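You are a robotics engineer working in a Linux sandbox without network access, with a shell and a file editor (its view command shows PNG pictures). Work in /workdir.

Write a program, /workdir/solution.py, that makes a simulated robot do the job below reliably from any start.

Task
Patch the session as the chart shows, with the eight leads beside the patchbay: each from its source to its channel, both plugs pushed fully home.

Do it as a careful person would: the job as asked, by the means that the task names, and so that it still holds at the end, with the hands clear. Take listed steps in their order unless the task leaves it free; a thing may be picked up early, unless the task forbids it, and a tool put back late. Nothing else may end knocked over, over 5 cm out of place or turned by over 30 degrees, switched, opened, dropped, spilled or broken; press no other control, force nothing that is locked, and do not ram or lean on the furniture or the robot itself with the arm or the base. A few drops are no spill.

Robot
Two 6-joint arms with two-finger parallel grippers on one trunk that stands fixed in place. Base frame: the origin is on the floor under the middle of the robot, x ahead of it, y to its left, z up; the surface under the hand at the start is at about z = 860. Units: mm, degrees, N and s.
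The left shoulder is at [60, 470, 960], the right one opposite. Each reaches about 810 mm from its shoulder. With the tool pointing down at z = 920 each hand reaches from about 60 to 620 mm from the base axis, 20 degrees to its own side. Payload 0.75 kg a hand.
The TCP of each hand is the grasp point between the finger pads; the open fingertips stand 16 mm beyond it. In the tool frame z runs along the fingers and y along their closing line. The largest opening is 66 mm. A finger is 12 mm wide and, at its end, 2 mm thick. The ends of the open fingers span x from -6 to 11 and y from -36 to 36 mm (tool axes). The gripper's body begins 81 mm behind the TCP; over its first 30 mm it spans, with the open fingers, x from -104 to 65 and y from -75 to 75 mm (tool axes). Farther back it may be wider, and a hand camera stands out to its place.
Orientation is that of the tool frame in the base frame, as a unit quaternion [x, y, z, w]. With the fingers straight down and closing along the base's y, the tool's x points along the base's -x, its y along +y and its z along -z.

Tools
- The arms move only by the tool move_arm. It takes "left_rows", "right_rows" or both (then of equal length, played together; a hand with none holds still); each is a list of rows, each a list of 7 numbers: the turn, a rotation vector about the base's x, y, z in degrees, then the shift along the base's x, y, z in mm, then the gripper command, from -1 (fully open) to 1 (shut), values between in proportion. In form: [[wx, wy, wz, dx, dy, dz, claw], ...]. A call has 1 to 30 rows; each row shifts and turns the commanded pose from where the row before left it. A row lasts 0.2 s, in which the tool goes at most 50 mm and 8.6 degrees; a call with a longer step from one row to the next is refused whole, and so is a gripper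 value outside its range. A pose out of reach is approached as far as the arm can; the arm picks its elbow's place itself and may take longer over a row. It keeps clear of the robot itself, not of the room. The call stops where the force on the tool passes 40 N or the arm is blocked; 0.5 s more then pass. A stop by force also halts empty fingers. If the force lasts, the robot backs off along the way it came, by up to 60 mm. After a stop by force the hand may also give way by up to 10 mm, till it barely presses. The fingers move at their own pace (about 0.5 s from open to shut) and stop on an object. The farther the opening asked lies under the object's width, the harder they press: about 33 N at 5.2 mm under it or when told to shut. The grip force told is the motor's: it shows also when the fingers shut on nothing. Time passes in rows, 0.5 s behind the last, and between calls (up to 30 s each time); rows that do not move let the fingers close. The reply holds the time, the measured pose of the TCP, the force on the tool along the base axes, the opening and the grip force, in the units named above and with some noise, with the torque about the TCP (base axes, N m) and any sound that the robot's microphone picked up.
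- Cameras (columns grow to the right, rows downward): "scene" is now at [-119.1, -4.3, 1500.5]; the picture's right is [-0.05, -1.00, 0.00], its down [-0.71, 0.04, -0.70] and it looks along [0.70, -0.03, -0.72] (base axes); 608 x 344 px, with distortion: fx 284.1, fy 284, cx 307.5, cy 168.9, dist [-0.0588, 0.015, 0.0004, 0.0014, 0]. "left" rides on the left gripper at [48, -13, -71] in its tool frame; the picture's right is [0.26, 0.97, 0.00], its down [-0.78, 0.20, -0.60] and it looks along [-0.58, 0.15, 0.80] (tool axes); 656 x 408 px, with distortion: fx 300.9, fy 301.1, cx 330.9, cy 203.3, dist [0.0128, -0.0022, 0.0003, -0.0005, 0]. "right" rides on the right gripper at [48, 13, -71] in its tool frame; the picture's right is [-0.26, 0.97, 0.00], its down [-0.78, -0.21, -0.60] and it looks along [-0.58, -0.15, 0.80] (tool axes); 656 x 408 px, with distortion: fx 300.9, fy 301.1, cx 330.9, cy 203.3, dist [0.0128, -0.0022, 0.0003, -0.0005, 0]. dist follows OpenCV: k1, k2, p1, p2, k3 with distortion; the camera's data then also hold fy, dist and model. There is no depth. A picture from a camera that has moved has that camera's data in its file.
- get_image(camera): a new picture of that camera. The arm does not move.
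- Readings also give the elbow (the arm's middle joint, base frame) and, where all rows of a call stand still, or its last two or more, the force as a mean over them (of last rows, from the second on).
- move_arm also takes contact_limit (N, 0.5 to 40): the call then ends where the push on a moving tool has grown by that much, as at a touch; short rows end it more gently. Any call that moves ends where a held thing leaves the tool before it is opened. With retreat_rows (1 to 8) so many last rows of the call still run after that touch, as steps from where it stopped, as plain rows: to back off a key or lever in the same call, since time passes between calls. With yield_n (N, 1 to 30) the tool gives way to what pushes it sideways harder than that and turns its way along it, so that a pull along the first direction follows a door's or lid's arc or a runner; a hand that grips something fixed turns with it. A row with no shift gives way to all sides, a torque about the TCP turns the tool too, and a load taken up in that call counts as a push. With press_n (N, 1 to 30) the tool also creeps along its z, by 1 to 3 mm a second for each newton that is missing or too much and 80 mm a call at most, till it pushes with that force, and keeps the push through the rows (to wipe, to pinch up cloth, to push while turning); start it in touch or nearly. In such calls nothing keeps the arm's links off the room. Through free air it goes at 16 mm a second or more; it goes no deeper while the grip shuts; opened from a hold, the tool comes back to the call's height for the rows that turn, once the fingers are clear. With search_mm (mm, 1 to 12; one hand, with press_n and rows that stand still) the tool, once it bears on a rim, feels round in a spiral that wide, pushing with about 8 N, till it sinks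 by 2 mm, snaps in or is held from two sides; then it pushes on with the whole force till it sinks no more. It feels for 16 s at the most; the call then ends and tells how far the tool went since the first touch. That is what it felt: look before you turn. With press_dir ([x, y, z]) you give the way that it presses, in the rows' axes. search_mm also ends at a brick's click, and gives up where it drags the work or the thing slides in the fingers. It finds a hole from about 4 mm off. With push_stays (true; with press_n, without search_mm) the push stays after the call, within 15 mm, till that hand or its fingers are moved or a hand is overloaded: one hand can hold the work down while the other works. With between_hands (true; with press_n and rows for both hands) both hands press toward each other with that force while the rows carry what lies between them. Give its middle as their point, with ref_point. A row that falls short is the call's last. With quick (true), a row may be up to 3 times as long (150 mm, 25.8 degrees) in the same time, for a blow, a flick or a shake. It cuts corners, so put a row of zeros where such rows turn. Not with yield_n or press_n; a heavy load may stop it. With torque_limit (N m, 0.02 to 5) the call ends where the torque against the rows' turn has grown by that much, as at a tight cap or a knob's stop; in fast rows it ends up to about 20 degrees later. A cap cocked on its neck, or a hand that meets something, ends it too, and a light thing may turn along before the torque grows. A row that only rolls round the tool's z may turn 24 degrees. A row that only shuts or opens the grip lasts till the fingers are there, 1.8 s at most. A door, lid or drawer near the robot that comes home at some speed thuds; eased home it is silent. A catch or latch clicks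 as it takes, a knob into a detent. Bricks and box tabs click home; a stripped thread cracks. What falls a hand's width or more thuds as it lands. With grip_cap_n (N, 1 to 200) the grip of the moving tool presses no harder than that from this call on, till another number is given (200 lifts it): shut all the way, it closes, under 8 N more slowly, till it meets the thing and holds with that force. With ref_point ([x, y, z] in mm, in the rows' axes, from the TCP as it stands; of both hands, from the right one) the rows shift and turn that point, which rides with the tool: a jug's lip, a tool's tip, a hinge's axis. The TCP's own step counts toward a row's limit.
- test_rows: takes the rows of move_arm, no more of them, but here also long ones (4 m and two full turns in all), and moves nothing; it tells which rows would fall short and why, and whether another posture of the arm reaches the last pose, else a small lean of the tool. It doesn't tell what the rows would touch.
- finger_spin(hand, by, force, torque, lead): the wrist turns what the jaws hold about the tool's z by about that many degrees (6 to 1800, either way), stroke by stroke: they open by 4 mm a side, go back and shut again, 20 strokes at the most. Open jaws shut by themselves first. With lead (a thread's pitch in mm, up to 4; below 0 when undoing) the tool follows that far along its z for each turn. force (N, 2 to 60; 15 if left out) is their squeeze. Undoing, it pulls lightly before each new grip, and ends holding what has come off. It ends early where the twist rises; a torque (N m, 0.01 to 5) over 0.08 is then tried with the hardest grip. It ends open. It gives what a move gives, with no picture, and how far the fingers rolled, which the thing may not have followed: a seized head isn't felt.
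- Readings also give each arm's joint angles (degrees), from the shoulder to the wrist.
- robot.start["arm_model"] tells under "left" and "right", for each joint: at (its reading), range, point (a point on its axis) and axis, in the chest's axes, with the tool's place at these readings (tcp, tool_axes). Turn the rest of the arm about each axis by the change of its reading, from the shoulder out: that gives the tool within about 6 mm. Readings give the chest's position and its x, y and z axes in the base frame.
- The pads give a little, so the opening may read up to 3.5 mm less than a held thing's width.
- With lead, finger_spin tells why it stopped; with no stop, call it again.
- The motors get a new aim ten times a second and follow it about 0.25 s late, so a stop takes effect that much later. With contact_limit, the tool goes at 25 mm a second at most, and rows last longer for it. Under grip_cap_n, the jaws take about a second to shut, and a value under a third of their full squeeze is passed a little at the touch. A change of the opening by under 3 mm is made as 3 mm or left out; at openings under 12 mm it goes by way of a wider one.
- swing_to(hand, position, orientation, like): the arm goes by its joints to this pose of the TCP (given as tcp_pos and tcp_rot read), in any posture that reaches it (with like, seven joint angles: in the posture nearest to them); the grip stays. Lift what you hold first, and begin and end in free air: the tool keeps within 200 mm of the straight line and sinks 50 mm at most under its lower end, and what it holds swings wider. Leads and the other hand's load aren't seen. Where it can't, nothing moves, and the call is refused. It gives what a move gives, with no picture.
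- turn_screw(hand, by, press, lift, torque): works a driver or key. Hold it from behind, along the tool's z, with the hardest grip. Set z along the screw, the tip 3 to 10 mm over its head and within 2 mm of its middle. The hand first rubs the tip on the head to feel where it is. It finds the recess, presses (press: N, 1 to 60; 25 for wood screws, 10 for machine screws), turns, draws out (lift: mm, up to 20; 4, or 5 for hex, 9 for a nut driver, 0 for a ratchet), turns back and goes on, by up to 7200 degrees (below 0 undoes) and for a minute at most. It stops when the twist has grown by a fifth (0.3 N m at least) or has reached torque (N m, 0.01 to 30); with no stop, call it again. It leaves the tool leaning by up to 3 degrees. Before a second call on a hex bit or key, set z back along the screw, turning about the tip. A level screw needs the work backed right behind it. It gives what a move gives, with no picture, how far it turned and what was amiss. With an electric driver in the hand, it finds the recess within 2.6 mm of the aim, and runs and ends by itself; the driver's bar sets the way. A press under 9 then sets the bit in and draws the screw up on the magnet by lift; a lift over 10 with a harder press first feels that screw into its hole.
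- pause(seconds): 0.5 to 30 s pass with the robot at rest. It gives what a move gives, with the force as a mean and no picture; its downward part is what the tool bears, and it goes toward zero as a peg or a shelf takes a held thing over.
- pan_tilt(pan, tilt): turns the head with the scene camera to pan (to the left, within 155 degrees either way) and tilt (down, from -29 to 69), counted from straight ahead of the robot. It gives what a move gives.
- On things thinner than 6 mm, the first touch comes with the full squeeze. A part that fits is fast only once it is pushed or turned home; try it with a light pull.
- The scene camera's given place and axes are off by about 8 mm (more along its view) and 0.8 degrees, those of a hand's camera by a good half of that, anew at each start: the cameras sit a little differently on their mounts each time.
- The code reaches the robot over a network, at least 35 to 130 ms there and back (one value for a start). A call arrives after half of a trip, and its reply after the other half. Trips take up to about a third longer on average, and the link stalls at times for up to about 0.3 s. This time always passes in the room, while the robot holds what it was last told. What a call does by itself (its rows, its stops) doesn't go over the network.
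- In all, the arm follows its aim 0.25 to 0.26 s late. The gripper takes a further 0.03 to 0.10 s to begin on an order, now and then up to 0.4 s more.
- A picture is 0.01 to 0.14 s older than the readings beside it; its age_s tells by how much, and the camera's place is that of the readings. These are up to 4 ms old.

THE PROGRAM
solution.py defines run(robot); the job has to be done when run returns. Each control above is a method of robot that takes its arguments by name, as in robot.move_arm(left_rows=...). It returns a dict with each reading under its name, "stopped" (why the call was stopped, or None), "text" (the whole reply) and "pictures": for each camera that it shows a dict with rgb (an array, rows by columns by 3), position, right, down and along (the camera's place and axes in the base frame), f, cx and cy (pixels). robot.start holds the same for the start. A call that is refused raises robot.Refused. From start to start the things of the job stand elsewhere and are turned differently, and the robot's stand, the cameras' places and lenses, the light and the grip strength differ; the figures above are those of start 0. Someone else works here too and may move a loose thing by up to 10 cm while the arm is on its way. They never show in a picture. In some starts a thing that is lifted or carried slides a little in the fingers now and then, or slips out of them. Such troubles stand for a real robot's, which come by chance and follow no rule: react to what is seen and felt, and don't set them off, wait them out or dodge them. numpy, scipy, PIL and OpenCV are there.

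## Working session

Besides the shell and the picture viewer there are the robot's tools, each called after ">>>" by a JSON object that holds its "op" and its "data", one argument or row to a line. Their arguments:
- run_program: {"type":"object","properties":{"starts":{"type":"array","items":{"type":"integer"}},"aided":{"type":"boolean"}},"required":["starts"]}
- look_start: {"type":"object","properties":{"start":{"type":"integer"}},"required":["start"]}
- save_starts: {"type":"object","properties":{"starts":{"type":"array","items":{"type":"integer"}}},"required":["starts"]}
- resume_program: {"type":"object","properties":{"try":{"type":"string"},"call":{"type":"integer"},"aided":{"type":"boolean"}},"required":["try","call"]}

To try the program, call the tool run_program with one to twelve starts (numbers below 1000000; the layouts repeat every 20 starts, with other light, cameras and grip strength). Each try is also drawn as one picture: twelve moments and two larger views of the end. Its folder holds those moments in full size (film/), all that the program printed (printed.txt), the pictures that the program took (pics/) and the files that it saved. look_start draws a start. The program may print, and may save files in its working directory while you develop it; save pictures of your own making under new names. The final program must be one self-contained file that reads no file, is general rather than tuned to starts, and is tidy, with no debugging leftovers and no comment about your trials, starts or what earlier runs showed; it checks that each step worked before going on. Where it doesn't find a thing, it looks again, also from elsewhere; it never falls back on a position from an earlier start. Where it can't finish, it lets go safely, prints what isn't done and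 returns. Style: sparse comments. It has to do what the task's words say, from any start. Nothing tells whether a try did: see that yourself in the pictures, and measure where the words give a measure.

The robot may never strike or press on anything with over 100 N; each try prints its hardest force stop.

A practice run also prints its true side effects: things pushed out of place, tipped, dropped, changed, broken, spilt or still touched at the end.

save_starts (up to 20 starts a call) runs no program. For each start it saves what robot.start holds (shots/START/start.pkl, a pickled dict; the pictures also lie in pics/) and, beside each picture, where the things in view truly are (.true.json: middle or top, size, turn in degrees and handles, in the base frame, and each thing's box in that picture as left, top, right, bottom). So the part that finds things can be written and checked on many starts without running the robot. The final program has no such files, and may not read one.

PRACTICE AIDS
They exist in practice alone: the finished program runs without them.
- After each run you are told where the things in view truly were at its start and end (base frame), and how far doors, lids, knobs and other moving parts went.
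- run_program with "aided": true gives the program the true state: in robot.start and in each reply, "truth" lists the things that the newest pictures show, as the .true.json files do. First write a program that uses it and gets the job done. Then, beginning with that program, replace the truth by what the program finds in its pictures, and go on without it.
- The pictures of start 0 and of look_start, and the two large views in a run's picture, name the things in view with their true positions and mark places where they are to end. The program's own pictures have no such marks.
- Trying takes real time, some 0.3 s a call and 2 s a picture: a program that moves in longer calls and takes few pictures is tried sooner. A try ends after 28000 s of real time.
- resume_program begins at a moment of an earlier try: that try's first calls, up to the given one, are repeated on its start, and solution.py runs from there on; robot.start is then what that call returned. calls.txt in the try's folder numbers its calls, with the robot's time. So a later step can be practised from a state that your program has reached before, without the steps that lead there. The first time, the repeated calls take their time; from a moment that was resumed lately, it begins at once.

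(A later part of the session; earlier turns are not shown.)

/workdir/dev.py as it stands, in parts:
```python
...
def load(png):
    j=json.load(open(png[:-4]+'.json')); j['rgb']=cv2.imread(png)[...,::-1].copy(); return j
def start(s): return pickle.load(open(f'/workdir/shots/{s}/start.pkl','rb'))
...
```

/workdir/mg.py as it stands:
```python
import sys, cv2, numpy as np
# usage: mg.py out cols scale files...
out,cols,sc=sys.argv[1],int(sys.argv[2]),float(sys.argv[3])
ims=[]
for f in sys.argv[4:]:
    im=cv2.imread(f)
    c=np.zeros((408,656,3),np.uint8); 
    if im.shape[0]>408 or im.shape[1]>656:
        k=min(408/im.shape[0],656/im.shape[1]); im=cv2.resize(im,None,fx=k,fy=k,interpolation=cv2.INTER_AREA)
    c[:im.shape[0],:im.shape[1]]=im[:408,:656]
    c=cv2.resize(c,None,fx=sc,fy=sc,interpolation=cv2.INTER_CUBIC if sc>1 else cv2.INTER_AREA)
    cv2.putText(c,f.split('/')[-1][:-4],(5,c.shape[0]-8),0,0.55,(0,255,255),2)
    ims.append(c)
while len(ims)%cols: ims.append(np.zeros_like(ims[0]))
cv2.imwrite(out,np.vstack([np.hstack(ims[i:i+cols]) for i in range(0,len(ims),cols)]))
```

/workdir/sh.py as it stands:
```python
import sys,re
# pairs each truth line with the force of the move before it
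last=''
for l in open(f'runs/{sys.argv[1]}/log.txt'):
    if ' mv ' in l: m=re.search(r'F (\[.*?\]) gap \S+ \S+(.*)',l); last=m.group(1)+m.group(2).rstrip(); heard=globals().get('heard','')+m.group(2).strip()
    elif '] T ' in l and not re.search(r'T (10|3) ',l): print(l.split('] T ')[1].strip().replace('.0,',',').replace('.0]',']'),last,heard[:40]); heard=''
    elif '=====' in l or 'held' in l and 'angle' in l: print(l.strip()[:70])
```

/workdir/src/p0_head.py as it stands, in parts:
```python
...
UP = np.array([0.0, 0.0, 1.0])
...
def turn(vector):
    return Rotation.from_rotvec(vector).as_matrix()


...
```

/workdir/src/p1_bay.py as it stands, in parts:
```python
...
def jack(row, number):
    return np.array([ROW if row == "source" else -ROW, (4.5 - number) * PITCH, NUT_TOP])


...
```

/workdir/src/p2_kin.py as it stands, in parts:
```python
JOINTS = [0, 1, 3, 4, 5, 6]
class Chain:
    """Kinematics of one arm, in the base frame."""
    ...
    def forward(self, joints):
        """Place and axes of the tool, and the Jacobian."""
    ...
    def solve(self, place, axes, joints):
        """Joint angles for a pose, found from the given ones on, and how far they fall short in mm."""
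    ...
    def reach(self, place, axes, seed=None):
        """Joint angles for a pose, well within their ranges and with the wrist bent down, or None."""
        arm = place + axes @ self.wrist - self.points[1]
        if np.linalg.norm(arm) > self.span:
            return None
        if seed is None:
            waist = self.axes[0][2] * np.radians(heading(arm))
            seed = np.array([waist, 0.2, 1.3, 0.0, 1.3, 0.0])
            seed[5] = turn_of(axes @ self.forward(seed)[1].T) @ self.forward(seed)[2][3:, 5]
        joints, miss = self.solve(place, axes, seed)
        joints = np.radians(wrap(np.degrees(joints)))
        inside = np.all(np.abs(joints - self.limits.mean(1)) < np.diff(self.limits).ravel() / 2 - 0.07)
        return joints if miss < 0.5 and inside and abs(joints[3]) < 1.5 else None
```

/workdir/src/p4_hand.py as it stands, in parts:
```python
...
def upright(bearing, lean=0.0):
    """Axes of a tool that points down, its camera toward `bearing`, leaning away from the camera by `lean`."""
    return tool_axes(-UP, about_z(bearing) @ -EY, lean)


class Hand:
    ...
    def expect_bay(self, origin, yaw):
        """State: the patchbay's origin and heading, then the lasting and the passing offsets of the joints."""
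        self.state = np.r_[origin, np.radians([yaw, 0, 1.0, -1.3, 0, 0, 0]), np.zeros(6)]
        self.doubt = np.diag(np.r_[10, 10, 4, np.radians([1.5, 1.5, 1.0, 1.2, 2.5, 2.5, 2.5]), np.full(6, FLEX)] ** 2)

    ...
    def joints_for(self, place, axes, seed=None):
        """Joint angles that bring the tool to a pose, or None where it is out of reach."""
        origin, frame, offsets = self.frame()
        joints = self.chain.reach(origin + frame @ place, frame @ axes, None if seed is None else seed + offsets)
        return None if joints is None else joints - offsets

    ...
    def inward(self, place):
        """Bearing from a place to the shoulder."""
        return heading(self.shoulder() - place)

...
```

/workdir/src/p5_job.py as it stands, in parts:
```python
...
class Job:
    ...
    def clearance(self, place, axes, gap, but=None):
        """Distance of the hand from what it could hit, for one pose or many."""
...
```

```bash
cd /workdir && cat > t17.py <<'E'
from dev import *
bays=pickle.load(open('bays.pkl','rb'))
class Rb:
    def __init__(s,st): s.start=st
for al in (28,):
  for s in range(20):
    job=Job(Rb(start(s))); o,yaw,_,_=bays[s]; out=[]
    for h in job.hands.values():
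        h.expect_bay(o,yaw); line=''
        for row in ('source','channel'):
            for n in range(1,9):
                t=jack(row,n); tip=np.array([4,0,11])+50*np.array([np.sin(np.radians(al)),0,np.cos(np.radians(al))])
                A=upright(h.inward(t),al); Q=[h.joints_for(t+UP*z-A@tip,A) for z in (22,-32)]
                line+='  . ' if any(q is None for q in Q) else '%3d '%np.degrees(Q[1][4])
            line+='| '
        out.append(line)
    print('%2d'%s,'L',out[0],'R',out[1])
print(h.chain.span,h.chain.points,h.chain.wrist)
E
python3 t17.py
```

```text
 0 L  34  36  38  41  44  49  54   . |  33  34  36  38  41  45  50  56 |  R   .   .   .  54  49  45  42  39 |   .   .  54  48  44  41  38  36 | 
 1 L  36  38  41  44  48  54   .   . |  34  35  38  41  44  49  55   . |  R  57  50  45  41  38  36  34  33 |  52  47  42  39  36  34  33  32 | 
 2 L  32  33  34  36  38  41  44  49 |  32  32  32  34  36  38  41  45 |  R   .   .   .  53  48  43  40  37 |   .   .  56  49  44  41  37  35 | 
 3 L  35  36  38  41  44  48  53  60 |  33  34  35  37  40  43  48  53 |  R   .   .   .  56  50  46  42  39 |   .   .  58  51  46  42  39  36 | 
 4 L  33  34  35  37  40  43  48  53 |  32  32  33  35  37  40  44  49 |  R   .   .  56  49  45  41  38  36 |   .  59  51  46  42  38  36  34 | 
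 5 L  49  54   .   .   .   .   .   . |  44  48  53  60   .   .   .   . |  R  52  47  44  41  38  36  35  34 |  47  43  40  37  35  34  33  32 | 
 6 L  42  45  50  57   .   .   .   . |  39  42  46  51  59   .   .   . |  R  51  47  43  40  38  36  35  34 |  46  42  39  37  35  34  33  32 | 
 7 L  45  49  55   .   .   .   .   . |  41  45  50  57   .   .   .   . |  R  42  39  36  34  33  32  32  32 |  39  36  34  33  32  32  32  33 | 
 8 L  40  42  45  49  53  59   .   . |  36  38  40  43  47  51  58   . |  R   .   .   .   .  58  52  48  45 |   .   .   .  57  51  46  43  40 | 
 9 L  47  51  56   .   .   .   .   . |  42  45  49  54   .   .   .   . |  R  58  52  47  43  40  38  36  34 |  52  47  43  39  37  35  33  32 | 
10 L  35  37  40  43  46  51  58   . |  33  35  37  39  42  47  52  59 |  R   .   .  59  52  48  44  41  38 |   .  60  52  47  43  40  37  35 | 
11 L  32  33  35  36  39  42  46  51 |  32  32  33  34  36  39  43  47 |  R   .   .   .  53  48  43  40  37 |   .   .  55  49  44  40  37  35 | 
12 L  35  36  39  42  46  51  58   . |  33  34  36  39  43  47  53   . |  R  57  50  45  41  38  36  34  33 |  52  47  42  39  36  34  33  32 | 
13 L  43  47  52  59   .   .   .   . |  40  43  47  52  59   .   .   . |  R  50  45  42  39  37  35  33  32 |  46  42  39  36  34  33  32  32 | 
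14 L  32  32  33  35  38  41  44  49 |  32  32  32  34  36  39  42  46 |  R   .   .  56  50  45  41  38  36 |   .  59  51  46  42  39  36  34 | 
15 L  35  38  41  44  49  54   .   . |  34  35  38  41  45  50  57   . |  R  55  49  44  41  38  36  34  33 |  50  45  41  38  36  34  32  32 | 
16 L  35  37  39  42  46  50  57   . |  33  34  36  39  42  46  51  58 |  R   .   .  56  50  45  42  39  37 |   .  57  50  46  42  39  36  34 | 
17 L  42  45  49  54   .   .   .   . |  38  41  44  48  54   .   .   . |  R   .  53  48  44  41  38  36  35 |  54  48  44  40  37  35  34  33 | 
18 L  42  46  51  57   .   .   .   . |  39  42  46  52  59   .   .   . |  R  43  39  37  35  33  32  32  32 |  40  37  35  33  32  32  32  33 | 
19 L  46  50  55   .   .   .   .   . |  41  45  49  55   .   .   .   . |  R  50  45  42  39  37  35  33  32 |  46  42  39  36  34  33  32  32 | 
597.8235315484769 [[  59.9 -470.   912.2]
 [  59.9 -470.   960.2]
 [  73.  -460.2 1265.6]
 [ 229.9 -342.9 1306. ]
 [ 308.3 -284.3 1326.3]
 [ 306.7 -285.4 1221.5]] [  -0.08   -0.08 -199.83]
```

```bash
cd /workdir && for s in 1 3 12; do echo == $s; sed -n 1,28p runs/012_start$s/log.txt | cut -c1-200 | grep -E "look|held|mv|bay" | tail -12; done; python3 - <<'E'
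from dev import *
for s in (0,1,3,12):
    C=pickle.load(open(f'runs/012_start{s}/calls.pkl','rb'))
    for n,k,kw,r in C:
        if k=='move_arm' and kw.get('grip_cap_n')==10: print(s,n,np.array(kw['left_rows'])[:,:6].sum(0), np.array(r['left_tcp_pos'])-np.array(prev['left_tcp_pos']),r['left_contact_force'],r['left_grip_force'],r['left_torque'])
        prev=r
E
```

```text
== 1
[8 10]    look l [-19.9 152.1 113.6] marks (48, 4) reach 16.0 moved [-3.  -6.7 -1.3]
[9 14] mv l 14  [ 303.6  239.3 1025.7] F [ 7.3 -6.7  1.2] gap 65.9 0.0   
[10 14]    look l [-21.6 260.8 114. ] marks (4, 6) reach 16.0 moved [3.  1.  0.2]
[11 20] mv l 6  [325.7 223.7 926.4] F [ 1.2 -1.2  4.1] gap 44.2 0.1   
[13 22] mv l 6  [354.9 219.6 877.4] F [-0.4 -1.3  9.7] gap 30.1 0.4   
[14 24] mv l 1  [356.7 223.5 877.2] F [-0.9  0.2  8.4] gap 11.8 33.2   
[15 25] mv l 3  [356.1 218.7 953.2] F [ 0.4  0.3 -5.4] gap 11.8 33.4   
[16 25]    held [ 3.8  0.1 12.8] angle 99.27 side -0.14 q 0.61 tip [-20.5 237.9  31.1] [([339.0, 213.0, 943.0], 90), ([339.0, 176.0, 867.0], 90)]
[17 29] mv l 16  [325.4 211.4 916.7] F [-6.1  8.7  0.8] gap 11.8 33.2   
[18 31] mv l 8 {'grip_cap_n': 10} [327.  187.5 945.5] F [ 5.9 -4.   2.7] gap 12.5 9.0   
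[19 32] mv l 3 {'grip_cap_n': 200} [324.8 196.1 973.3] F [-0.4 -0.7 -5.1] gap 11.8 32.6   
[20 32]    held [ 1.9  0.2 11. ] angle 41.47 side 1.08 q 0.62 tip [  0.9 182.   14.9] [([322.0, 182.0, 953.0], 40), ([349.0, 179.0, 868.0], 82)]
== 3
[8 10]    look l [-56.4 158.9 117.9] marks (45, 7) reach 16.0 moved [-37.   -0.6  -0.7]
[9 14] mv l 13  [ 395.5  311.8 1020.3] F [-10.5   4.3  -4.5] gap 66.0 0.0   
[10 14]    look l [-21.4 263.7 109.1] marks (3, 5) reach 16.0 moved [ 0.8  2.3 -0.3]
[11 19] mv l 6  [400.4 289.4 933.8] F [ 1.  -0.5  3.6] gap 43.9 0.0   
[13 22] mv l 6  [427.3 289.7 877.5] F [-1.7 -0.7 10.3] gap 22.2 0.8   
[14 23] mv l 1  [427.8 292.8 877.4] F [-3.5  1.8 11.2] gap 11.8 32.9   
[15 24] mv l 3  [428.6 288.9 949.5] F [-0.1 -0.5 -5.8] gap 11.8 33.2   
[16 24]    held [ 1.4  0.2 12.3] angle 100.96 side 1.06 q 0.49 tip [-36.5 240.1  28.3] [([416.0, 289.0, 939.0], 91), ([415.0, 251.0, 867.0], 90)]
[17 28] mv l 16  [412.  278.8 914.6] F [-7.7  8.2 -1.4] gap 11.8 32.7   
[18 30] mv l 8 {'grip_cap_n': 10} [420.9 261.7 946.3] F [6.9 0.2 4. ] gap 13.0 10.3   
[19 32] mv l 3 {'grip_cap_n': 200} [417.5 261.8 970.4] F [-0.8 -1.4 -6. ] gap 11.8 32.3   
[20 32]    held [-0.9  0.1  8.3] angle 58.49 side 0.64 q 0.57 tip [  3.4 172.6  25.6] [([416.0, 252.0, 955.0], 58), ([422.0, 261.0, 867.0], 89)]
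== 12
[9 15] mv l 14  [ 274.5  233.  1022.2] F [ 8.1 -6.4  1.8] gap 66.0 0.0   
[10 15]    look l [-25.3 260.3 113.8] marks (4, 6) reach 16.0 moved [ 2.5  0.5 -0.2]
[11 20] mv l 6  [284.8 215.9 929.2] F [ 0.3 -1.6  4.1] gap 44.0 0.1   
[13 22] mv l 6  [308.9 209.9 879.3] F [-0.2 -0.8  8.5] gap 30.0 0.1   
[14 23] mv l 1  [309.2 210.3 879.3] F [ 0.  -1.3  7.9] gap 11.8 32.5   
[15 24] mv l 3  [307.8 209.6 955.9] F [-0.4 -0.3 -6.2] gap 11.8 33.2   
[16 24]    look l [ 11.2 240.2  45. ] marks (4, 0) reach 14.0 moved [ 1.4  1.8 -0.5]
[16 24]    held [ 3.   0.5 12.2] angle 99.83 side 0.76 q 0.56 tip [-39.6 238.9  32.2] [([299.0, 217.0, 944.0], 90), ([300.0, 181.0, 867.0], 90)]
[17 29] mv l 16  [296.  199.9 908.1] F [-4.4  8.8  0.4] gap 11.8 32.4   
[18 31] mv l 8 {'grip_cap_n': 10} [301.2 174.8 944.9] F [ 6.1 -6.6  1.5] gap 12.8 8.8   
[19 32] mv l 3 {'grip_cap_n': 200} [300.5 186.3 972.5] F [ 0.1 -1.6 -7.3] gap 11.8 32.7   
[20 32]    held [2.6 0.4 9.6] angle 32.74 side 1.11 q 0.61 tip [  0.9 184.2  10.6] [([304.0, 186.0, 951.0], 32), ([297.0, 172.0, 867.0], 90)]
0 18 [-16.33  -1.37   0.56   2.32 -24.97  27.47] [  3.9 -26.   23.7] [7.2, -4.8, 1.0] 9.3 [0.26, 0.08, 0.05]
1 18 [-27.79   0.75   1.22  -0.57 -25.13  32.  ] [  1.6 -23.9  28.8] [5.9, -4.0, 2.7] 9.0 [0.31, 0.06, 0.08]
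3 18 [-27.64   0.78   0.57   1.99 -25.77  34.17] [  8.9 -17.1  31.7] [6.9, 0.2, 4.0] 10.3 [0.4, 0.23, -0.05]
12 18 [-27.27  -0.1    0.98   2.77 -23.3   40.06] [  5.2 -25.1  36.8] [6.1, -6.6, 1.5] 8.8 [0.26, 0.09, 0.02]
```

```bash
cd /workdir && python3 mg.py v/a.png 2 1 runs/012_start3/im/0016_l.png runs/012_start3/im/0020_l.png runs/012_start0/im/0010_l.png runs/012_start0/im/0020_l.png
```

```text
(no output)
```

View /workdir/v/a.png

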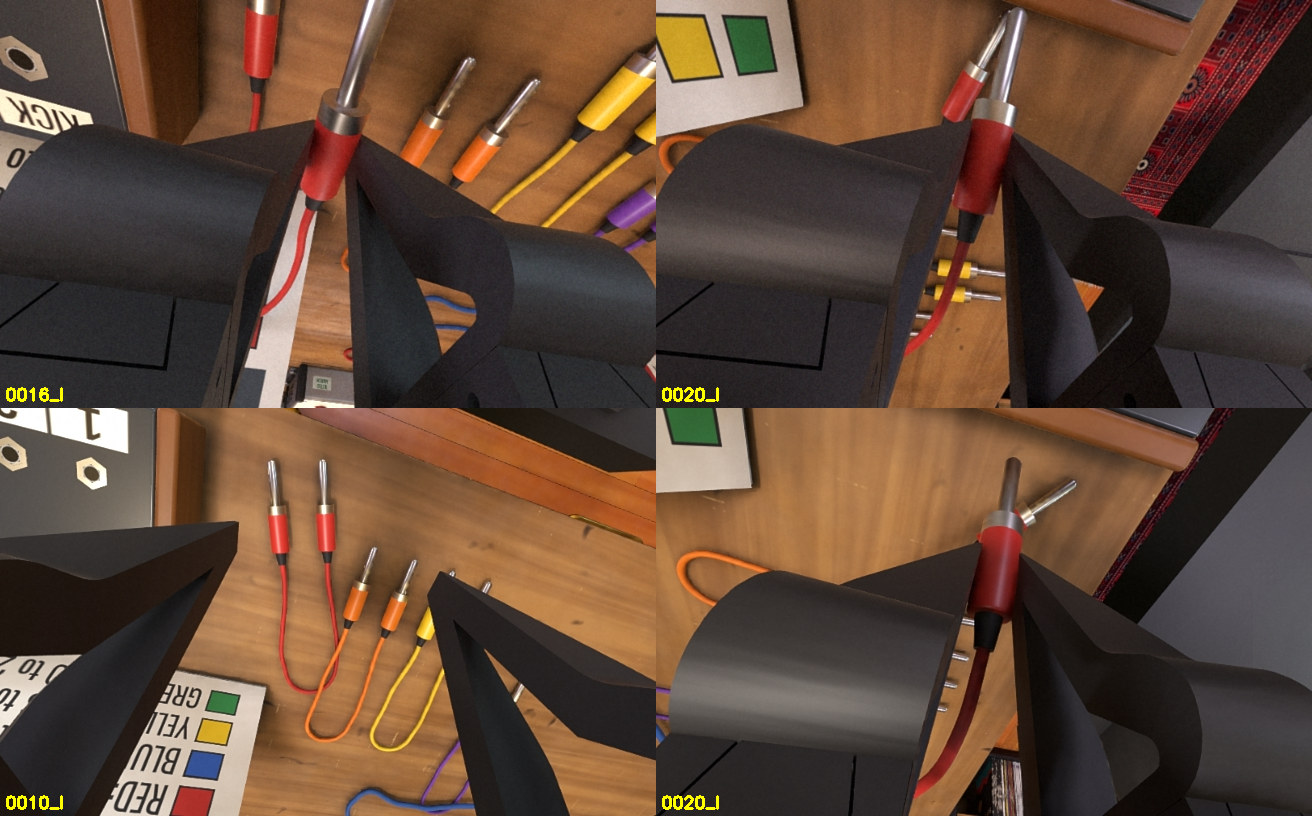

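```bash
cd /workdir && sed -i 's/abs(joints\[3\]) < 1.5/abs(joints[3]) < 2.3/' src/p2_kin.py && cat > t18.py <<'E'
from dev import *
np.set_printoptions(precision=0,suppress=True,linewidth=200)
bays=pickle.load(open('bays.pkl','rb'))
class Rb:
    def __init__(s,st): s.start=st
for s in (0,14,8,7):
    job=Job(Rb(start(s))); o,yaw,_,_=bays[s]; h=job.hands[1]; h.expect_bay(o,yaw); print('layout',s,o)
    for spot,hd in (((0,163),-90),((-55,163),-90),((-55,163),0),((-55,163),40),((-55,114),0),((-55,114),30),((-55,38),0),((-55,38),30)):
        out=[]
        for lean in (0,30,62):
            A=upright(hd,-lean); p=np.r_[spot,7]-A@np.array([4,0,11]); q=h.joints_for(p,A)
            out.append('None' if q is None else str(np.degrees(q)))
        print('  ',spot,hd,*out,round(job.clearance(p,A,12)))
E
python3 t18.py; python3 -c "
from dev import *
st=start(0); print(st['arm_model']['left']); print([k for k in st])"
```

```text
layout 0 [371.  38. 910.]
   (0, 163) -90 [ 42.  11. 101.   0.  68. 135.] [ 29.   3. 119.  35.  47. 101.] [ 16.   9. 133.  86.  56.  45.] 9
   (-55, 163) -90 [ 48.   5. 110.   0.  66. 142.] [ 35.  -5. 129.  35.  42. 105.] [ 20.   2. 143.  92.  54.  41.] 9
   (-55, 163) 0 [  49.    5.  110.   -0.   66. -127.] [ 64.  -1. 124. -37.  51. -90.] [ 79.   8. 134. -77.  64. -43.] 9
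   (-55, 163) 40 [ 49.   6. 109.  -0.  66. -87.] [ 64.  11. 107. -30.  74. -60.] [ 75.  25. 104. -51.  92. -43.] 9
   (-55, 114) 0 [  53.   12.  100.   -0.   68. -123.] [ 67.   7. 114. -35.  55. -89.] [ 80.  14. 123. -74.  66. -48.] 9
   (-55, 114) 30 [ 53.  12.  99.  -0.  68. -93.] [ 68.  16. 100. -31.  73. -67.] [ 78.  28.  99. -55.  89. -48.] 9
   (-55, 38) 0 [  58.   24.   82.   -0.   75. -118.] [ 70.  19.  96. -33.  61. -90.] [ 81.  25. 105. -71.  69. -55.] 9
   (-55, 38) 30 [ 58.  24.  81.  -0.  75. -88.] [ 70.  29.  79. -29.  82. -69.] [ 79.  41.  76. -55.  96. -56.] 9
layout 14 [281.  60. 910.]
   (0, 163) -90 [ 49.  -2. 119.   0.  64. 143.] [ 35. -13. 137.  36.  42. 104.] [ 17.  -5. 152.  91.  56.  38.] 9
   (-55, 163) -90 [ 58.  -8. 125.   0.  63. 152.] [ 44. -21. 144.  33.  38. 115.] [ 24. -13. 161.  98.  52.  37.] 9
   (-55, 163) 0 [  59.   -7.  125.   -0.   63. -117.] [ 80.  -9. 134. -36.  58. -76.] [ 97.   4. 139. -64.  74. -38.] 9
   (-55, 163) 40 [ 59.  -7. 124.  -0.  63. -77.] [ 77.   3. 119. -26.  76. -49.] [ 87.  20. 113. -42.  96. -34.] 9
   (-55, 114) 0 [  63.    1.  116.   -0.   64. -113.] [ 81.  -1. 124. -35.  60. -76.] [ 95.  11. 129. -65.  75. -42.] 9
   (-55, 114) 30 [ 63.   1. 115.  -0.  64. -83.] [ 79.   8. 112. -28.  75. -56.] [ 90.  23. 108. -47.  94. -39.] 9
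   (-55, 38) 0 [  67.   13.   99.   -0.   69. -109.] [ 82.  12. 107. -34.  64. -78.] [ 94.  21. 111. -64.  77. -49.] 9
   (-55, 38) 30 [ 67.  13.  98.  -0.  69. -79.] [ 80.  21.  93. -27.  81. -58.] [ 89.  35.  86. -49. 100. -47.] 9
layout 8 [457.  35. 910.]
   (0, 163) -90 [ 34.  26.  79.   0.  76. 124.] [22. 19. 96. 33. 58. 96.] [ 12.  24. 108.  75.  64.  56.] 9
   (-55, 163) -90 [ 38.  17.  92.   0.  71. 128.] [ 25.  10. 109.  35.  53.  96.] [ 14.  16. 121.  79.  61.  50.] 9
   (-55, 163) 0 [  39.   17.   92.   -0.   71. -141.] [  49.    7.  114.  -33.   44. -110.] [ 60.  11. 130. -92.  50. -47.] 9
   (-55, 163) 40 [  39.   18.   92.   -0.   71. -101.] [ 53.  18.  97. -32.  70. -75.] [ 63.  28.  99. -60.  83. -52.] 9
   (-55, 114) 0 [  43.   23.   83.   -0.   74. -137.] [  54.   13.  105.  -33.   49. -107.] [ 64.  17. 120. -86.  53. -52.] 9
   (-55, 114) 30 [  44.   24.   82.   -0.   74. -106.] [ 57.  22.  91. -32.  69. -81.] [ 67.  30.  95. -63.  79. -56.] 9
   (-55, 38) 0 [  50.   35.   63.   -0.   82. -131.] [  60.   24.   88.  -31.   56. -106.] [ 69.  26. 102. -79.  57. -60.] 9
   (-55, 38) 30 [  50.   35.   62.   -0.   83. -100.] [ 61.  35.  69. -31.  79. -82.] [ 70.  42.  72. -61.  87. -64.] 9
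layout 7 [ 320. -148.  910.]
   (0, 163) -90 [ 59.  35.  62.   0.  83. 147.] [ 52.  20.  94.  27.  46. 125.] [ 44.  20. 114.  96.  41.  55.] 9
   (-55, 163) -90 [ 65.  29.  73.   0.  78. 153.] [ 58.  15. 103.  26.  40. 130.] [ 51.  15. 123. 106.  37.  48.] 9
   (-55, 163) 0 [  65.   30.   72.   -0.   78. -117.] [ 77.  24.  87. -32.  64. -92.] [ 87.  30.  97. -69.  70. -59.] 9
   (-55, 163) 40 [ 66.  30.  71.  -0.  79. -77.] [ 76.  39.  61. -27.  93. -64.] [ 84.  54.  49. -53. 110. -62.] 9
   (-55, 114) 0 [  68.   40.   53.   -0.   86. -114.] [ 79.  33.  72. -31.  71. -94.] [ 88.  38.  82. -67.  73. -66.] 9
   (-55, 114) 30 [ 68.  41.  52.  -0.  87. -84.] [ 78.  48.  45. -29.  96. -74.] [ 86.  62.  35. -58. 108. -73.] 9
   (-55, 38) 0 None None [ 88.  54.  50. -63.  80. -80.] 9
   (-55, 38) 30 None None None 9
{'at': [59.82, 11.25, 0.0, 69.96, -0.01, 99.97, 59.55], 'range': [[-175.0, 175.0], [-104.0, 70.0], [0.0, 0.0], [2.0, 178.0], [-175.0, 175.0], [-105.0, 126.0], [-175.0, 175.0]], 'point': [[60.0, 470.0, -48.0], [60.0, 470.0, 0.0], [60.0, 470.0, 0.0], [118.8, 368.9, 282.6], [218.2, 198.0, 313.2], [267.9, 112.6, 328.5], [266.8, 114.5, 223.7]], 'axis': [[0.0, 0.0, -1.0], [0.8644, 0.5028, 0.0], [0.0, 0.0, 0.0], [0.8644, 0.5028, 0.0], [-0.4968, 0.8543, -0.1528], [0.8644, 0.5028, 0.0002], [0.0102, -0.0179, 0.9998]], 'slides': [False, False, False, False, False, False, False], 'tcp': [265.9, 116.2, 128.7], 'tool_axes': [[-0.9999, 0.0038, 0.0095], [0.004, 0.9998, 0.0179], [-0.0094, 0.0179, -0.9998]]}
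['stopped', 'text', 'clock', 'left_tcp_pos', 'left_tcp_rot', 'left_contact_force', 'left_torque', 'left_finger_gap', 'left_grip_force', 'left_joint angles', 'left_elbow', 'right_tcp_pos', 'right_tcp_rot', 'right_contact_force', 'right_torque', 'right_finger_gap', 'right_grip_force', 'right_joint angles', 'right_elbow', 'chest position', 'chest axes', 'head pan, tilt', 'pictures', 'arm_model']
```

```bash
cd /workdir && cat > t19.py <<'E'
from dev import *
np.set_printoptions(precision=2,suppress=True,linewidth=220,floatmode='fixed',sign=' ')
for s in sys.argv[1:]:
    run=f'012_start{s}'; st=pickle.load(open(f'runs/{run}/start.pkl','rb')); h='left'; K=Chain(st['arm_model'][h],np.array(st['chest position']),st['chest axes'])
    def rd(r):
        q=K.solve(np.array(r[h+'_tcp_pos']),Rotation.from_quat(r[h+'_tcp_rot']).as_matrix(),np.radians(r[h+'_joint angles'])[JOINTS])[0]
        J=K.forward(q)[2]; return q,-(J[:3].T@np.array(r[h+'_contact_force'])/1000+J[3:].T@np.array(r[h+'_torque']))
    P,A=np.array(st[h+'_tcp_pos']),Rotation.from_quat(st[h+'_tcp_rot']).as_matrix(); q0,t0=rd(st); c0=q0
    for n,k,kw,r in pickle.load(open(f'runs/{run}/calls.pkl','rb')):
        if k!='move_arm' or 'left_rows' not in kw: continue
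        for w in kw['left_rows']: P=P+w[3:6]; A=turn(np.radians(w[:3]))@A
        q,t=rd(r); c=K.solve(P,A,q)[0]
        if n<30 or 54<n<66 or 89<n<100 or 126<n<136: print('%3d'%n,'dq',np.degrees(q-q0).clip(-9.9,9.9),'dc',np.degrees(c-c0).clip(-9.9,9.9),'tau',t,'e',np.degrees(c-q))
        q0,t0,c0=q,t,c
E
python3 t19.py 0 12
```

```text
  1 dq [-9.90 -9.90  9.90  0.61  1.75 -9.90] dc [-9.90 -9.90  9.90  0.06  0.91 -9.90] tau [ 0.05  0.20  2.29 -0.05  1.26 -0.14] e [ 0.21 -0.29  1.23 -0.55 -0.84 -0.04]
  5 dq [ 8.22  9.90 -5.75  6.21 -4.46  9.90] dc [ 8.69  9.90 -7.83  6.43 -3.92  9.90] tau [-0.10 -0.69 -2.84  0.33 -1.37  0.10] e [ 0.67  1.07 -0.86 -0.32 -0.30  0.60]
  7 dq [ 9.90  9.90 -9.90 -9.90 -2.30 -9.90] dc [ 9.90  9.90 -9.90 -9.90 -4.02 -9.90] tau [ 0.58 -1.28 -3.58 -0.12 -1.78 -0.14] e [ 0.96 -0.43  0.79 -1.37 -2.02  0.12]
  9 dq [-9.90 -9.90  9.90  9.90 -0.07  9.90] dc [-9.90 -9.90  9.90  9.90  1.42  9.90] tau [-0.07  0.20  2.68 -0.16  1.55  0.10] e [ 0.04 -0.17  0.56 -0.29 -0.53  0.67]
 11 dq [-1.79 -0.91  9.90  1.31 -9.90  9.90] dc [-1.59  0.74  9.90  1.64 -9.90  9.90] tau [ 0.05  1.11  1.30 -0.14  0.10 -0.11] e [ 0.24  1.49  0.05  0.04 -0.79 -0.28]
 13 dq [-1.31  7.02  3.74  0.91 -9.90 -3.67] dc [-0.93  7.40  3.42  0.79 -9.90 -3.39] tau [ 0.71  3.35  2.93 -0.18  0.01 -0.13] e [ 0.62  1.87 -0.27 -0.09 -0.81 -0.01]
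 14 dq [-0.04  0.03 -0.02  0.15  0.07 -0.46] dc [-0.00 -0.00  0.00  0.00 -0.00 -0.00] tau [ 0.27  2.50  1.74  0.00 -0.26 -0.08] e [ 0.66  1.84 -0.25 -0.24 -0.88  0.45]
 15 dq [ 0.09 -7.13 -7.94 -0.93  9.90  2.26] dc [-0.07 -9.03 -8.26 -0.97  9.90  2.39] tau [ 0.26 -1.71 -1.23  0.37  0.37  0.14] e [ 0.50 -0.06 -0.58 -0.28 -0.36  0.58]
 17 dq [ 9.90  9.90 -6.76 -9.90 -0.45  9.90] dc [ 9.90  9.90 -6.90 -9.90 -1.12  9.90] tau [ 0.03 -0.68 -2.94 -0.11 -1.65  0.14] e [-0.25  0.89 -0.72  1.13 -1.03 -0.42]
 18 dq [-3.40 -5.20  0.59  9.90 -6.43 -7.07] dc [-3.62 -6.26  1.55  9.90 -7.01 -7.76] tau [ 0.29  0.29  2.75  0.22  1.50 -0.05] e [-0.47 -0.16  0.24  1.86 -1.62 -1.11]
 19 dq [-1.44 -3.36 -1.71  0.62  4.73 -1.69] dc [-1.95 -3.69 -2.14 -0.02  5.27 -1.83] tau [-0.35 -1.91 -1.18 -0.20  0.35 -0.11] e [-0.98 -0.48 -0.20  1.21 -1.08 -1.24]
 21 dq [ 5.11 -4.19  6.90  2.40 -9.90 -9.90] dc [ 7.10 -2.88  7.34 -1.16 -9.90 -9.90] tau [ 0.80  1.52  1.77 -0.04  0.52 -0.21] e [ 1.01  0.82  0.24 -2.35 -1.39  2.14]
 23 dq [ 1.19 -0.64  3.28 -3.75 -5.35  3.45] dc [ 1.31 -1.72  3.52 -5.00 -5.66  5.03] tau [ 0.54 -0.44  2.53  0.19  1.44  0.07] e [ 1.13 -0.26  0.48 -3.59 -1.71  3.72]
 25 dq [ 0.10  0.55  1.59 -0.80 -2.62  0.60] dc [ 0.04  1.88  1.01 -0.46 -1.74  0.69] tau [ 0.77  1.51  1.63  0.20  0.45  0.03] e [ 1.07  1.06 -0.11 -3.25 -0.83  3.82]
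 27 dq [-0.10  1.01  0.77  0.36 -1.31  0.61] dc [-0.63  0.96  0.78  0.48 -1.40  0.17] tau [-0.27  1.67  1.50 -0.10  0.33 -0.01] e [ 0.54  1.02 -0.10 -3.12 -0.93  3.38]
 29 dq [ 0.07  0.44  0.43 -0.22 -1.07 -0.19] dc [ 0.57  0.79  0.98 -0.46 -1.76 -0.17] tau [ 0.42  3.75  2.51 -0.09  0.27 -0.17] e [ 1.04  1.36  0.45 -3.36 -1.62  3.40]
 56 dq [ 9.05 -2.34  4.88  1.67 -5.61 -2.74] dc [ 9.32 -1.44  6.04  1.14 -6.24 -2.27] tau [-0.27  1.22  1.44 -0.09  0.35 -0.03] e [ 0.91  0.76  0.52 -2.68 -1.63  2.61]
 58 dq [ 0.06  0.63  1.70 -0.38 -2.55 -0.15] dc [ 0.30  0.65  1.65 -1.27 -2.53  1.45] tau [ 0.82  1.21  1.62  0.22  0.53  0.03] e [ 1.15  0.78  0.48 -3.57 -1.60  4.22]
 60 dq [ 0.21  0.39  1.03 -0.05 -1.61  0.50] dc [ 0.21  0.61  0.77 -0.57 -1.34  1.11] tau [ 0.90  1.66  1.83  0.21  0.50  0.01] e [ 1.15  0.99  0.22 -4.08 -1.32  4.83]
 62 dq [ 0.37  1.19  1.13 -1.95 -2.22  2.53] dc [ 0.01  1.21  1.00 -0.66 -2.00  0.81] tau [ 1.03  1.63  1.56  0.22  0.35  0.02] e [ 0.80  1.02  0.09 -2.79 -1.11  3.10]
 64 dq [-0.40  0.47  0.57  1.35 -1.26 -1.22] dc [-0.55  0.92  0.96 -0.21 -1.85  0.11] tau [-0.55  3.55  2.16 -0.12  0.15 -0.03] e [ 0.65  1.48  0.47 -4.35 -1.71  4.43]
 91 dq [-6.81  5.49 -3.80  1.27 -5.05 -2.67] dc [-7.21  6.51 -2.72  0.64 -5.91 -1.76] tau [-0.24  1.55  1.52 -0.12  0.41 -0.06] e [ 0.40  0.89  0.38 -3.28 -1.64  3.32]
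 93 dq [ 0.33  0.93  1.64 -0.66 -3.09  0.96] dc [ 0.88  0.97  1.37 -1.15 -2.79  1.80] tau [ 0.74  1.20  1.15  0.22  0.24  0.09] e [ 0.95  0.93  0.10 -3.77 -1.35  4.16]
 95 dq [-0.10  0.61  0.48  1.01 -1.03 -1.12] dc [-0.66  0.66  0.46  0.53 -1.05 -0.58] tau [-0.65  1.66  1.97 -0.20  0.63 -0.08] e [ 0.39  0.98  0.08 -4.25 -1.37  4.70]
 97 dq [-0.09  0.93  0.66 -0.39 -2.33  0.58] dc [-0.08  1.08  1.11 -0.87 -2.11  1.19] tau [ 0.26  2.75  3.14  0.05  1.17  0.02] e [ 0.41  1.13  0.53 -4.73 -1.14  5.32]
 99 dq [-0.01  0.57  1.10 -0.34 -1.91  0.47] dc [ 0.49  0.86  0.90 -0.12 -1.76 -0.01] tau [ 0.86  4.00  2.67  0.17  0.55  0.07] e [ 0.90  1.43  0.32 -4.51 -1.00  4.84]
128 dq [ 8.43 -1.24  2.11 -0.27 -0.31  0.81] dc [ 8.69  0.09  2.90  0.06 -0.75  0.40] tau [ 0.23  1.79  1.28  0.05  0.23  0.01] e [ 1.23  1.04 -0.01 -3.75 -1.25  3.93]
130 dq [ 0.77  0.97  1.31 -0.72 -2.35  1.11] dc [ 0.63  0.96  1.24 -0.74 -2.25  0.91] tau [ 0.18  1.36  1.47  0.01  0.41 -0.04] e [ 1.09  1.04 -0.08 -3.77 -1.15  3.73]
132 dq [ 0.01  0.63  0.55 -0.06 -1.03 -0.77] dc [-0.63  0.58  0.71 -0.20 -1.22 -0.40] tau [-0.19  1.47  1.61 -0.11  0.45 -0.07] e [ 0.45  0.99  0.07 -3.91 -1.35  4.10]
134 dq [-0.05  0.93  1.44  0.13 -2.62  0.64] dc [ 0.33  1.03  1.26 -0.86 -2.34  1.96] tau [ 0.24  1.36  1.23  0.04  0.31  0.01] e [ 0.84  1.09 -0.12 -4.91 -1.07  5.42]
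  1 dq [-9.90 -9.90  9.90  0.50 -6.25 -9.90] dc [-9.90 -9.90  9.90 -0.21 -7.25 -9.90] tau [-0.12  0.30  2.22 -0.12  1.16 -0.09] e [ 0.33 -0.53  1.76 -0.72 -1.00 -0.04]
  5 dq [ 9.90  9.90 -3.47  7.68 -5.79  9.90] dc [ 9.90  9.90 -6.00  8.00 -5.06  9.90] tau [-0.00 -0.75 -3.02  0.47 -1.41  0.12] e [ 0.98  0.89 -0.77 -0.39 -0.27  0.55]
  7 dq [ 9.90  9.90 -9.90 -9.90  0.69 -9.90] dc [ 9.90  9.90 -9.90 -9.90 -1.55 -9.90] tau [ 0.16 -1.29 -3.83 -0.27 -2.04 -0.07] e [ 1.01 -0.31  1.06 -1.40 -2.51  0.45]
  9 dq [-9.90 -9.90  9.90  9.90 -5.75  9.90] dc [-9.90 -9.90  9.90  9.90 -4.12  9.90] tau [ 0.45 -0.15  2.85  0.14  1.88  0.06] e [-0.11 -0.14  0.68 -0.26 -0.89  0.32]
 11 dq [ 9.90 -2.29  9.90 -9.90 -9.90  9.90] dc [ 9.90 -0.47  9.90 -9.90 -9.90  9.90] tau [-0.36  1.40  1.66 -0.06  0.39  0.07] e [ 0.23  1.68  0.13 -0.90 -0.92  1.42]
 13 dq [-2.57  8.38  0.83 -1.12 -9.86 -0.45] dc [-2.86  8.69  0.24 -1.22 -9.53 -0.51] tau [-0.27  2.83  2.24  0.07  0.11  0.05] e [-0.06  1.99 -0.46 -0.99 -0.59  1.35]
 14 dq [ 0.03  0.01  0.00 -0.27  0.05  0.55] dc [ 0.00  0.00 -0.00  0.00  0.00  0.00] tau [-0.40  2.73  2.35 -0.00  0.29  0.08] e [-0.09  1.98 -0.46 -0.73 -0.64  0.81]
 15 dq [ 0.35 -7.33 -7.57  1.61  9.90 -2.73] dc [ 0.26 -8.90 -8.01  2.22  9.90 -3.53] tau [-0.12 -2.16 -1.87 -0.22 -0.13 -0.06] e [-0.18  0.41 -0.89 -0.11 -0.53  0.01]
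 17 dq [ 6.50  9.90 -9.90 -6.31  9.90  9.90] dc [ 6.33  9.90 -9.90 -5.10  9.90  9.90] tau [ 0.74 -0.44 -3.11  0.12 -1.92  0.14] e [-0.35  0.54 -0.60  1.10 -1.38 -0.08]
 18 dq [-6.16 -9.90  6.44  9.90 -9.90 -8.51] dc [-6.48 -9.90  8.01  9.90 -9.90 -9.90] tau [ 0.23  0.45  2.93  0.18  1.55 -0.02] e [-0.67 -0.58  0.96  2.42 -2.43 -1.93]
 19 dq [-1.56 -3.63 -0.87  1.03  3.99 -2.28] dc [-1.67 -3.95 -1.69 -0.03  5.09 -1.52] tau [-0.28 -2.63 -1.72 -0.14  0.27 -0.08] e [-0.78 -0.90  0.14  1.35 -1.33 -1.16]
 21 dq [ 3.76 -3.79  6.12  2.45 -9.90 -9.90] dc [ 5.62 -2.12  6.56 -1.39 -9.90 -9.90] tau [-0.07  1.18  1.30 -0.06  0.39 -0.04] e [ 1.08  0.77  0.58 -2.48 -1.57  2.78]
 23 dq [ 1.28 -0.17  3.52 -2.63 -5.99  3.76] dc [ 1.10 -1.33  3.57 -3.03 -6.09  4.14] tau [ 0.11 -0.33  3.06  0.07  1.73  0.04] e [ 0.90 -0.38  0.64 -2.89 -1.67  3.16]
 25 dq [-0.12  0.51  1.05  0.79 -1.73 -0.75] dc [-0.72  1.71  0.99  0.39 -1.67 -0.84] tau [-0.76  1.74  1.92 -0.24  0.56 -0.06] e [ 0.31  0.82  0.57 -3.30 -1.60  3.08]
 27 dq [-0.19  0.78  1.35  0.32 -2.31 -0.74] dc [-0.12  0.89  1.16 -0.14 -2.06 -0.14] tau [-0.33  1.96  2.07 -0.25  0.57 -0.15] e [ 0.37  0.93  0.38 -3.76 -1.35  3.68]
 29 dq [ 0.28  0.33  1.10 -0.80 -2.01  0.83] dc [ 0.57  0.78  1.00 -0.39 -1.74  0.57] tau [-0.20  3.49  2.59 -0.04  0.47  0.01] e [ 0.66  1.38  0.28 -3.35 -1.08  3.42]
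 56 dq [ 9.34 -0.51  1.58 -0.68 -1.98  1.85] dc [ 9.28  0.95  2.29 -0.84 -2.13  1.98] tau [ 0.39  1.70  1.61  0.12  0.43  0.04] e [ 0.93  1.16  0.14 -3.17 -1.22  3.56]
 58 dq [ 0.25  1.24  1.22 -0.34 -2.46  0.62] dc [ 0.34  1.15  1.09 -0.56 -2.06  0.77] tau [ 0.38  1.75  1.72  0.13  0.46  0.05] e [ 1.02  1.06  0.01 -3.39 -0.83  3.71]
 60 dq [ 0.23  0.42  0.57 -0.43 -0.39  0.65] dc [ 0.13  0.47  0.68 -0.27 -0.87  0.27] tau [ 0.85  1.47  1.75  0.23  0.54  0.05] e [ 0.92  1.11  0.12 -3.23 -1.31  3.33]
 62 dq [-0.30  0.77  0.97  0.83 -3.09 -1.16] dc [-0.69  0.93  1.50  0.36 -2.88 -0.73] tau [-0.97  2.59  3.14 -0.20  1.16 -0.01] e [ 0.53  1.27  0.65 -3.71 -1.10  3.77]
 64 dq [-0.01  0.47  0.87  0.39 -1.79 -0.72] dc [ 0.62  0.83  0.96 -0.52 -1.74  0.74] tau [ 0.12  5.09  4.34  0.09  1.19  0.08] e [ 1.16  1.62  0.75 -4.61 -1.05  5.22]
 91 dq [ 0.16 -0.06  0.02 -0.98 -0.26  1.31] dc [ 0.02  0.24 -0.45 -0.29 -0.54  0.26] tau [  0.45 -11.28 -12.08   0.09  -4.84   0.04] e [ 1.10 -2.93 -2.81 -4.85 -3.89  4.91]
 93 dq [ 0.12 -3.75 -5.89  0.76  9.90 -1.30] dc [-0.11 -1.16 -3.66  2.32  9.90 -2.84] tau [-0.51 -2.97 -2.54 -0.18 -0.67 -0.06] e [ 0.87 -0.34 -0.58 -3.29 -1.16  3.37]
 95 dq [-6.52  5.14 -6.92 -0.48  2.15  1.11] dc [-7.01  6.38 -5.69 -0.07  1.65  0.85] tau [ 0.06  1.51  1.53  0.03  0.45  0.03] e [ 0.38  0.90  0.65 -2.88 -1.65  3.11]
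 97 dq [ 0.16  0.72  2.36  0.29 -2.82  0.01] dc [ 0.64  0.72  2.20  0.60 -2.71 -0.70] tau [ 0.17  2.19  2.16  0.05  0.63  0.00] e [ 0.86  0.90  0.49 -2.57 -1.55  2.40]
 99 dq [-0.04  0.30  1.13  0.55 -1.70 -1.29] dc [-0.40  0.43  0.74 -0.37 -1.32 -0.08] tau [-0.32  1.56  1.66 -0.11  0.51 -0.05] e [ 0.50  1.02  0.10 -3.49 -1.17  3.61]
128 dq [-0.04 -0.61 -3.16  0.04  8.52 -0.10] dc [ 0.55 -0.61 -3.55  0.91  9.45 -1.16] tau [ 0.39 -2.77 -1.88  0.05 -0.33 -0.05] e [ 0.95 -0.48 -0.63 -3.12 -0.83  3.11]
130 dq [ 8.47  0.44 -0.70 -0.16  0.44  0.05] dc [ 8.51  1.62  0.50  0.52 -0.25 -0.72] tau [ 0.81  1.89  1.82  0.06  0.55 -0.12] e [ 0.98  0.69  0.56 -2.44 -1.52  2.34]
132 dq [ 0.34  0.96  1.22 -0.12 -2.18 -0.02] dc [ 0.36  0.94  1.22 -0.51 -2.11  0.77] tau [ 0.93  1.60  1.33  0.25  0.29  0.04] e [ 1.00  0.67  0.56 -2.83 -1.45  3.13]
134 dq [ 0.08  0.39  1.21  0.62 -1.62 -0.26] dc [ 0.01  0.52  0.93  0.53 -1.51 -0.45] tau [-0.17  2.11  2.34 -0.08  0.77 -0.05] e [ 0.93  0.79  0.29 -2.92 -1.34  2.94]
```

```bash
cd /workdir && grep -h -E "snap|pop" runs/012_start*/log.txt | grep mv | cut -c1-170 | head; python3 sh.py 012_start12 | sed -n 1,40p | cut -c1-150
```

```text
[115 95] mv l 1  [376.9 147.9 937.7] F [ 9.  -6.  25.2] gap 11.5 33.0  snap 
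[126 101] mv l 6  [377.3 144.6 994.2] F [ 1.4  0.  -6.1] gap 11.5 33.0  pop 
[16 24]    held [ 3.   0.5 12.2] angle 99.83 side 0.76 q 0.56 tip [-39
[20 32]    held [2.6 0.4 9.6] angle 32.74 side 1.11 q 0.61 tip [  0.9 
[20 32] ===== ('source', 1)
[22 37]    held [2.6 0.2 9.6] angle 32.43 side 0.83 q 0.51 tip [ 29.9 
-8 tip [ 0.1 -0.2 -7.9] lean [ 1.  -0.1] ([328, 109, 939], 2) [ 0.  -1.6  4.9] 
-17 tip [  0.4  -0.6 -13.8] lean [ 1.5 -0.2] ([328, 109, 933], 2) [-1.1  0.8  8.6] 
-26 tip [  1.6  -1.9 -18.8] lean [ 1.6 -0.7] ([329, 109, 928], 1) [-3.   0.2 12.2] 
F6 tip [  1.5  -1.5 -19. ] lean [ 1.  -0.2] ([329, 108, 928], 1) [-3.8  6.6  6. ] 
F12 tip [  1.2  -1.  -19.1] lean [1.2 0.1] ([329, 109, 928], 1) [ 7.  -9.3  7.3] 
F18 tip [  0.7  -0.1 -19.6] lean [1.1 0.2] ([328, 109, 927], 1) [ 5.1 -5.4 12.7] 
F24 tip [  0.5   0.2 -20.4] lean [1.1 0.4] ([328, 109, 926], 1) [ 2.6 -3.1 22.3] 
F30 tip [  0.2   0.6 -25.3] lean [0.6 0.7] ([329, 109, 922], 1) [ 3.8 -7.  25.8] 
rest tip [  0.6   0.2 -25.2] lean [1.1 0.2] ([329, 109, 922], 1) [ 8.3 -9.7 -2.9] 
pull10 tip [  0.4   0.2 -25. ] lean [0.9 0.2] ([328, 110, 922], 1) [  1.8  -5.8 -21.3] 
pull18 tip [ 6.7 -7.7  1.1] lean [ 3.4 -2.9] ([332, 104, 950], 4) [-0.3  1.6 -9.3] 
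[55 60]    held [3.  0.1 8.9] angle 33.92 side 1.45 q 0.44 tip [ 30.8 
[55 60] ===== ('channel', 2)
[57 62]    held [3.  0.1 8.9] angle 33.85 side 1.21 q 0.37 tip [-28.8 
-8 tip [ 2.8 -3.8 -2.8] lean [ 1.4 -0.4] ([268, 71, 943], 6) [-0.7 -3.6  5.9] 
-17 tip [ 3.  -4.6 -8.5] lean [ 1.8 -0.7] ([268, 71, 938], 6) [ 0.3  0.4 11.9] 
-26 tip [ 3.4 -5.3 -8.6] lean [ 2.2 -1.4] ([268, 71, 938], 6) [-4.  11.3 23. ] 
F6 tip [ 2.7 -3.9 -8.6] lean [1.5 0.1] ([268, 71, 938], 6) [0.7 3.6 2.6] 
F12 tip [ -0.3   0.7 -12.5] lean [0.8 0.9] ([266, 74, 934], 1) [  6.6 -10.8   6.6] 
F18 tip [ -0.7   2.2 -15.5] lean [0.8 1.2] ([266, 74, 931], 2) [ 5.5 -6.2 13.6] 
F24 tip [ -0.5   2.3 -25.5] lean [0.4 2. ] ([267, 74, 921], 1) [ 4.7 -6.3 18.7] 
F30 tip [ -0.3   2.  -28.9] lean [0.5 1.5] ([267, 74, 918], 1) [ 3.7 -8.9 24.5] 
rest tip [ -0.    1.6 -29. ] lean [0.8 1.1] ([267, 74, 918], 1) [ 4.2 -6.6 -0.9] 
pull10 tip [ -0.    1.3 -29. ] lean [0.9 0.9] ([267, 74, 918], 1) [  4.2  -4.7 -14.8] 
pull18 tip [  0.2   0.6 -27.1] lean [1.1 0.7] ([267, 74, 920], 1) [  0.5   1.6 -22.1] 
pull26 tip [  0.7  -0.2 -25.1] lean [1.  0.3] ([267, 73, 922], 1) [  0.6  -2.  -23.2] 
pull32 tip [  0.9  -0.3 -24.5] lean [1.1 0.2] ([268, 73, 923], 1) [ -2.4   7.4 -23.4] 
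[94 88]    held [ 2.5  0.4 10.9] angle 33.4 side -0.41 q 0.43 tip [-28
[94 88] ===== ('source', 2)
[96 90]    held [ 2.5  0.4 10.9] angle 33.07 side -0.3 q 0.41 tip [33.
-8 tip [ 0.2 -0.3 -8.8] lean [-0.3 -0.4] ([325, 74, 938], 1) [ 0.1 -0.7  4.7] 
-17 tip [  0.2  -0.5 -12.6] lean [-0.1 -0.8] ([325, 74, 934], 1) [-2.6  0.1  9.3] 
-26 tip [  0.8  -1.5 -18.9] lean [ 0.  -1.3] ([325, 73, 928], 0) [-3.8  4.1  9.1] 
F6 tip [  0.8  -1.5 -19.1] lean [ 0.  -0.6] ([325, 73, 928], 0) [-2.1  5.1  6.1] 
F12 tip [  0.3  -0.8 -19.3] lean [-0.3 -0.4] ([325, 73, 927], 0) [ 4.  -6.6  6.6] 
F18 tip [  0.1  -0.6 -19.6] lean [-0.2 -0.4] ([325, 73, 927], 1) [  4.4 -10.5  12.5] 
```

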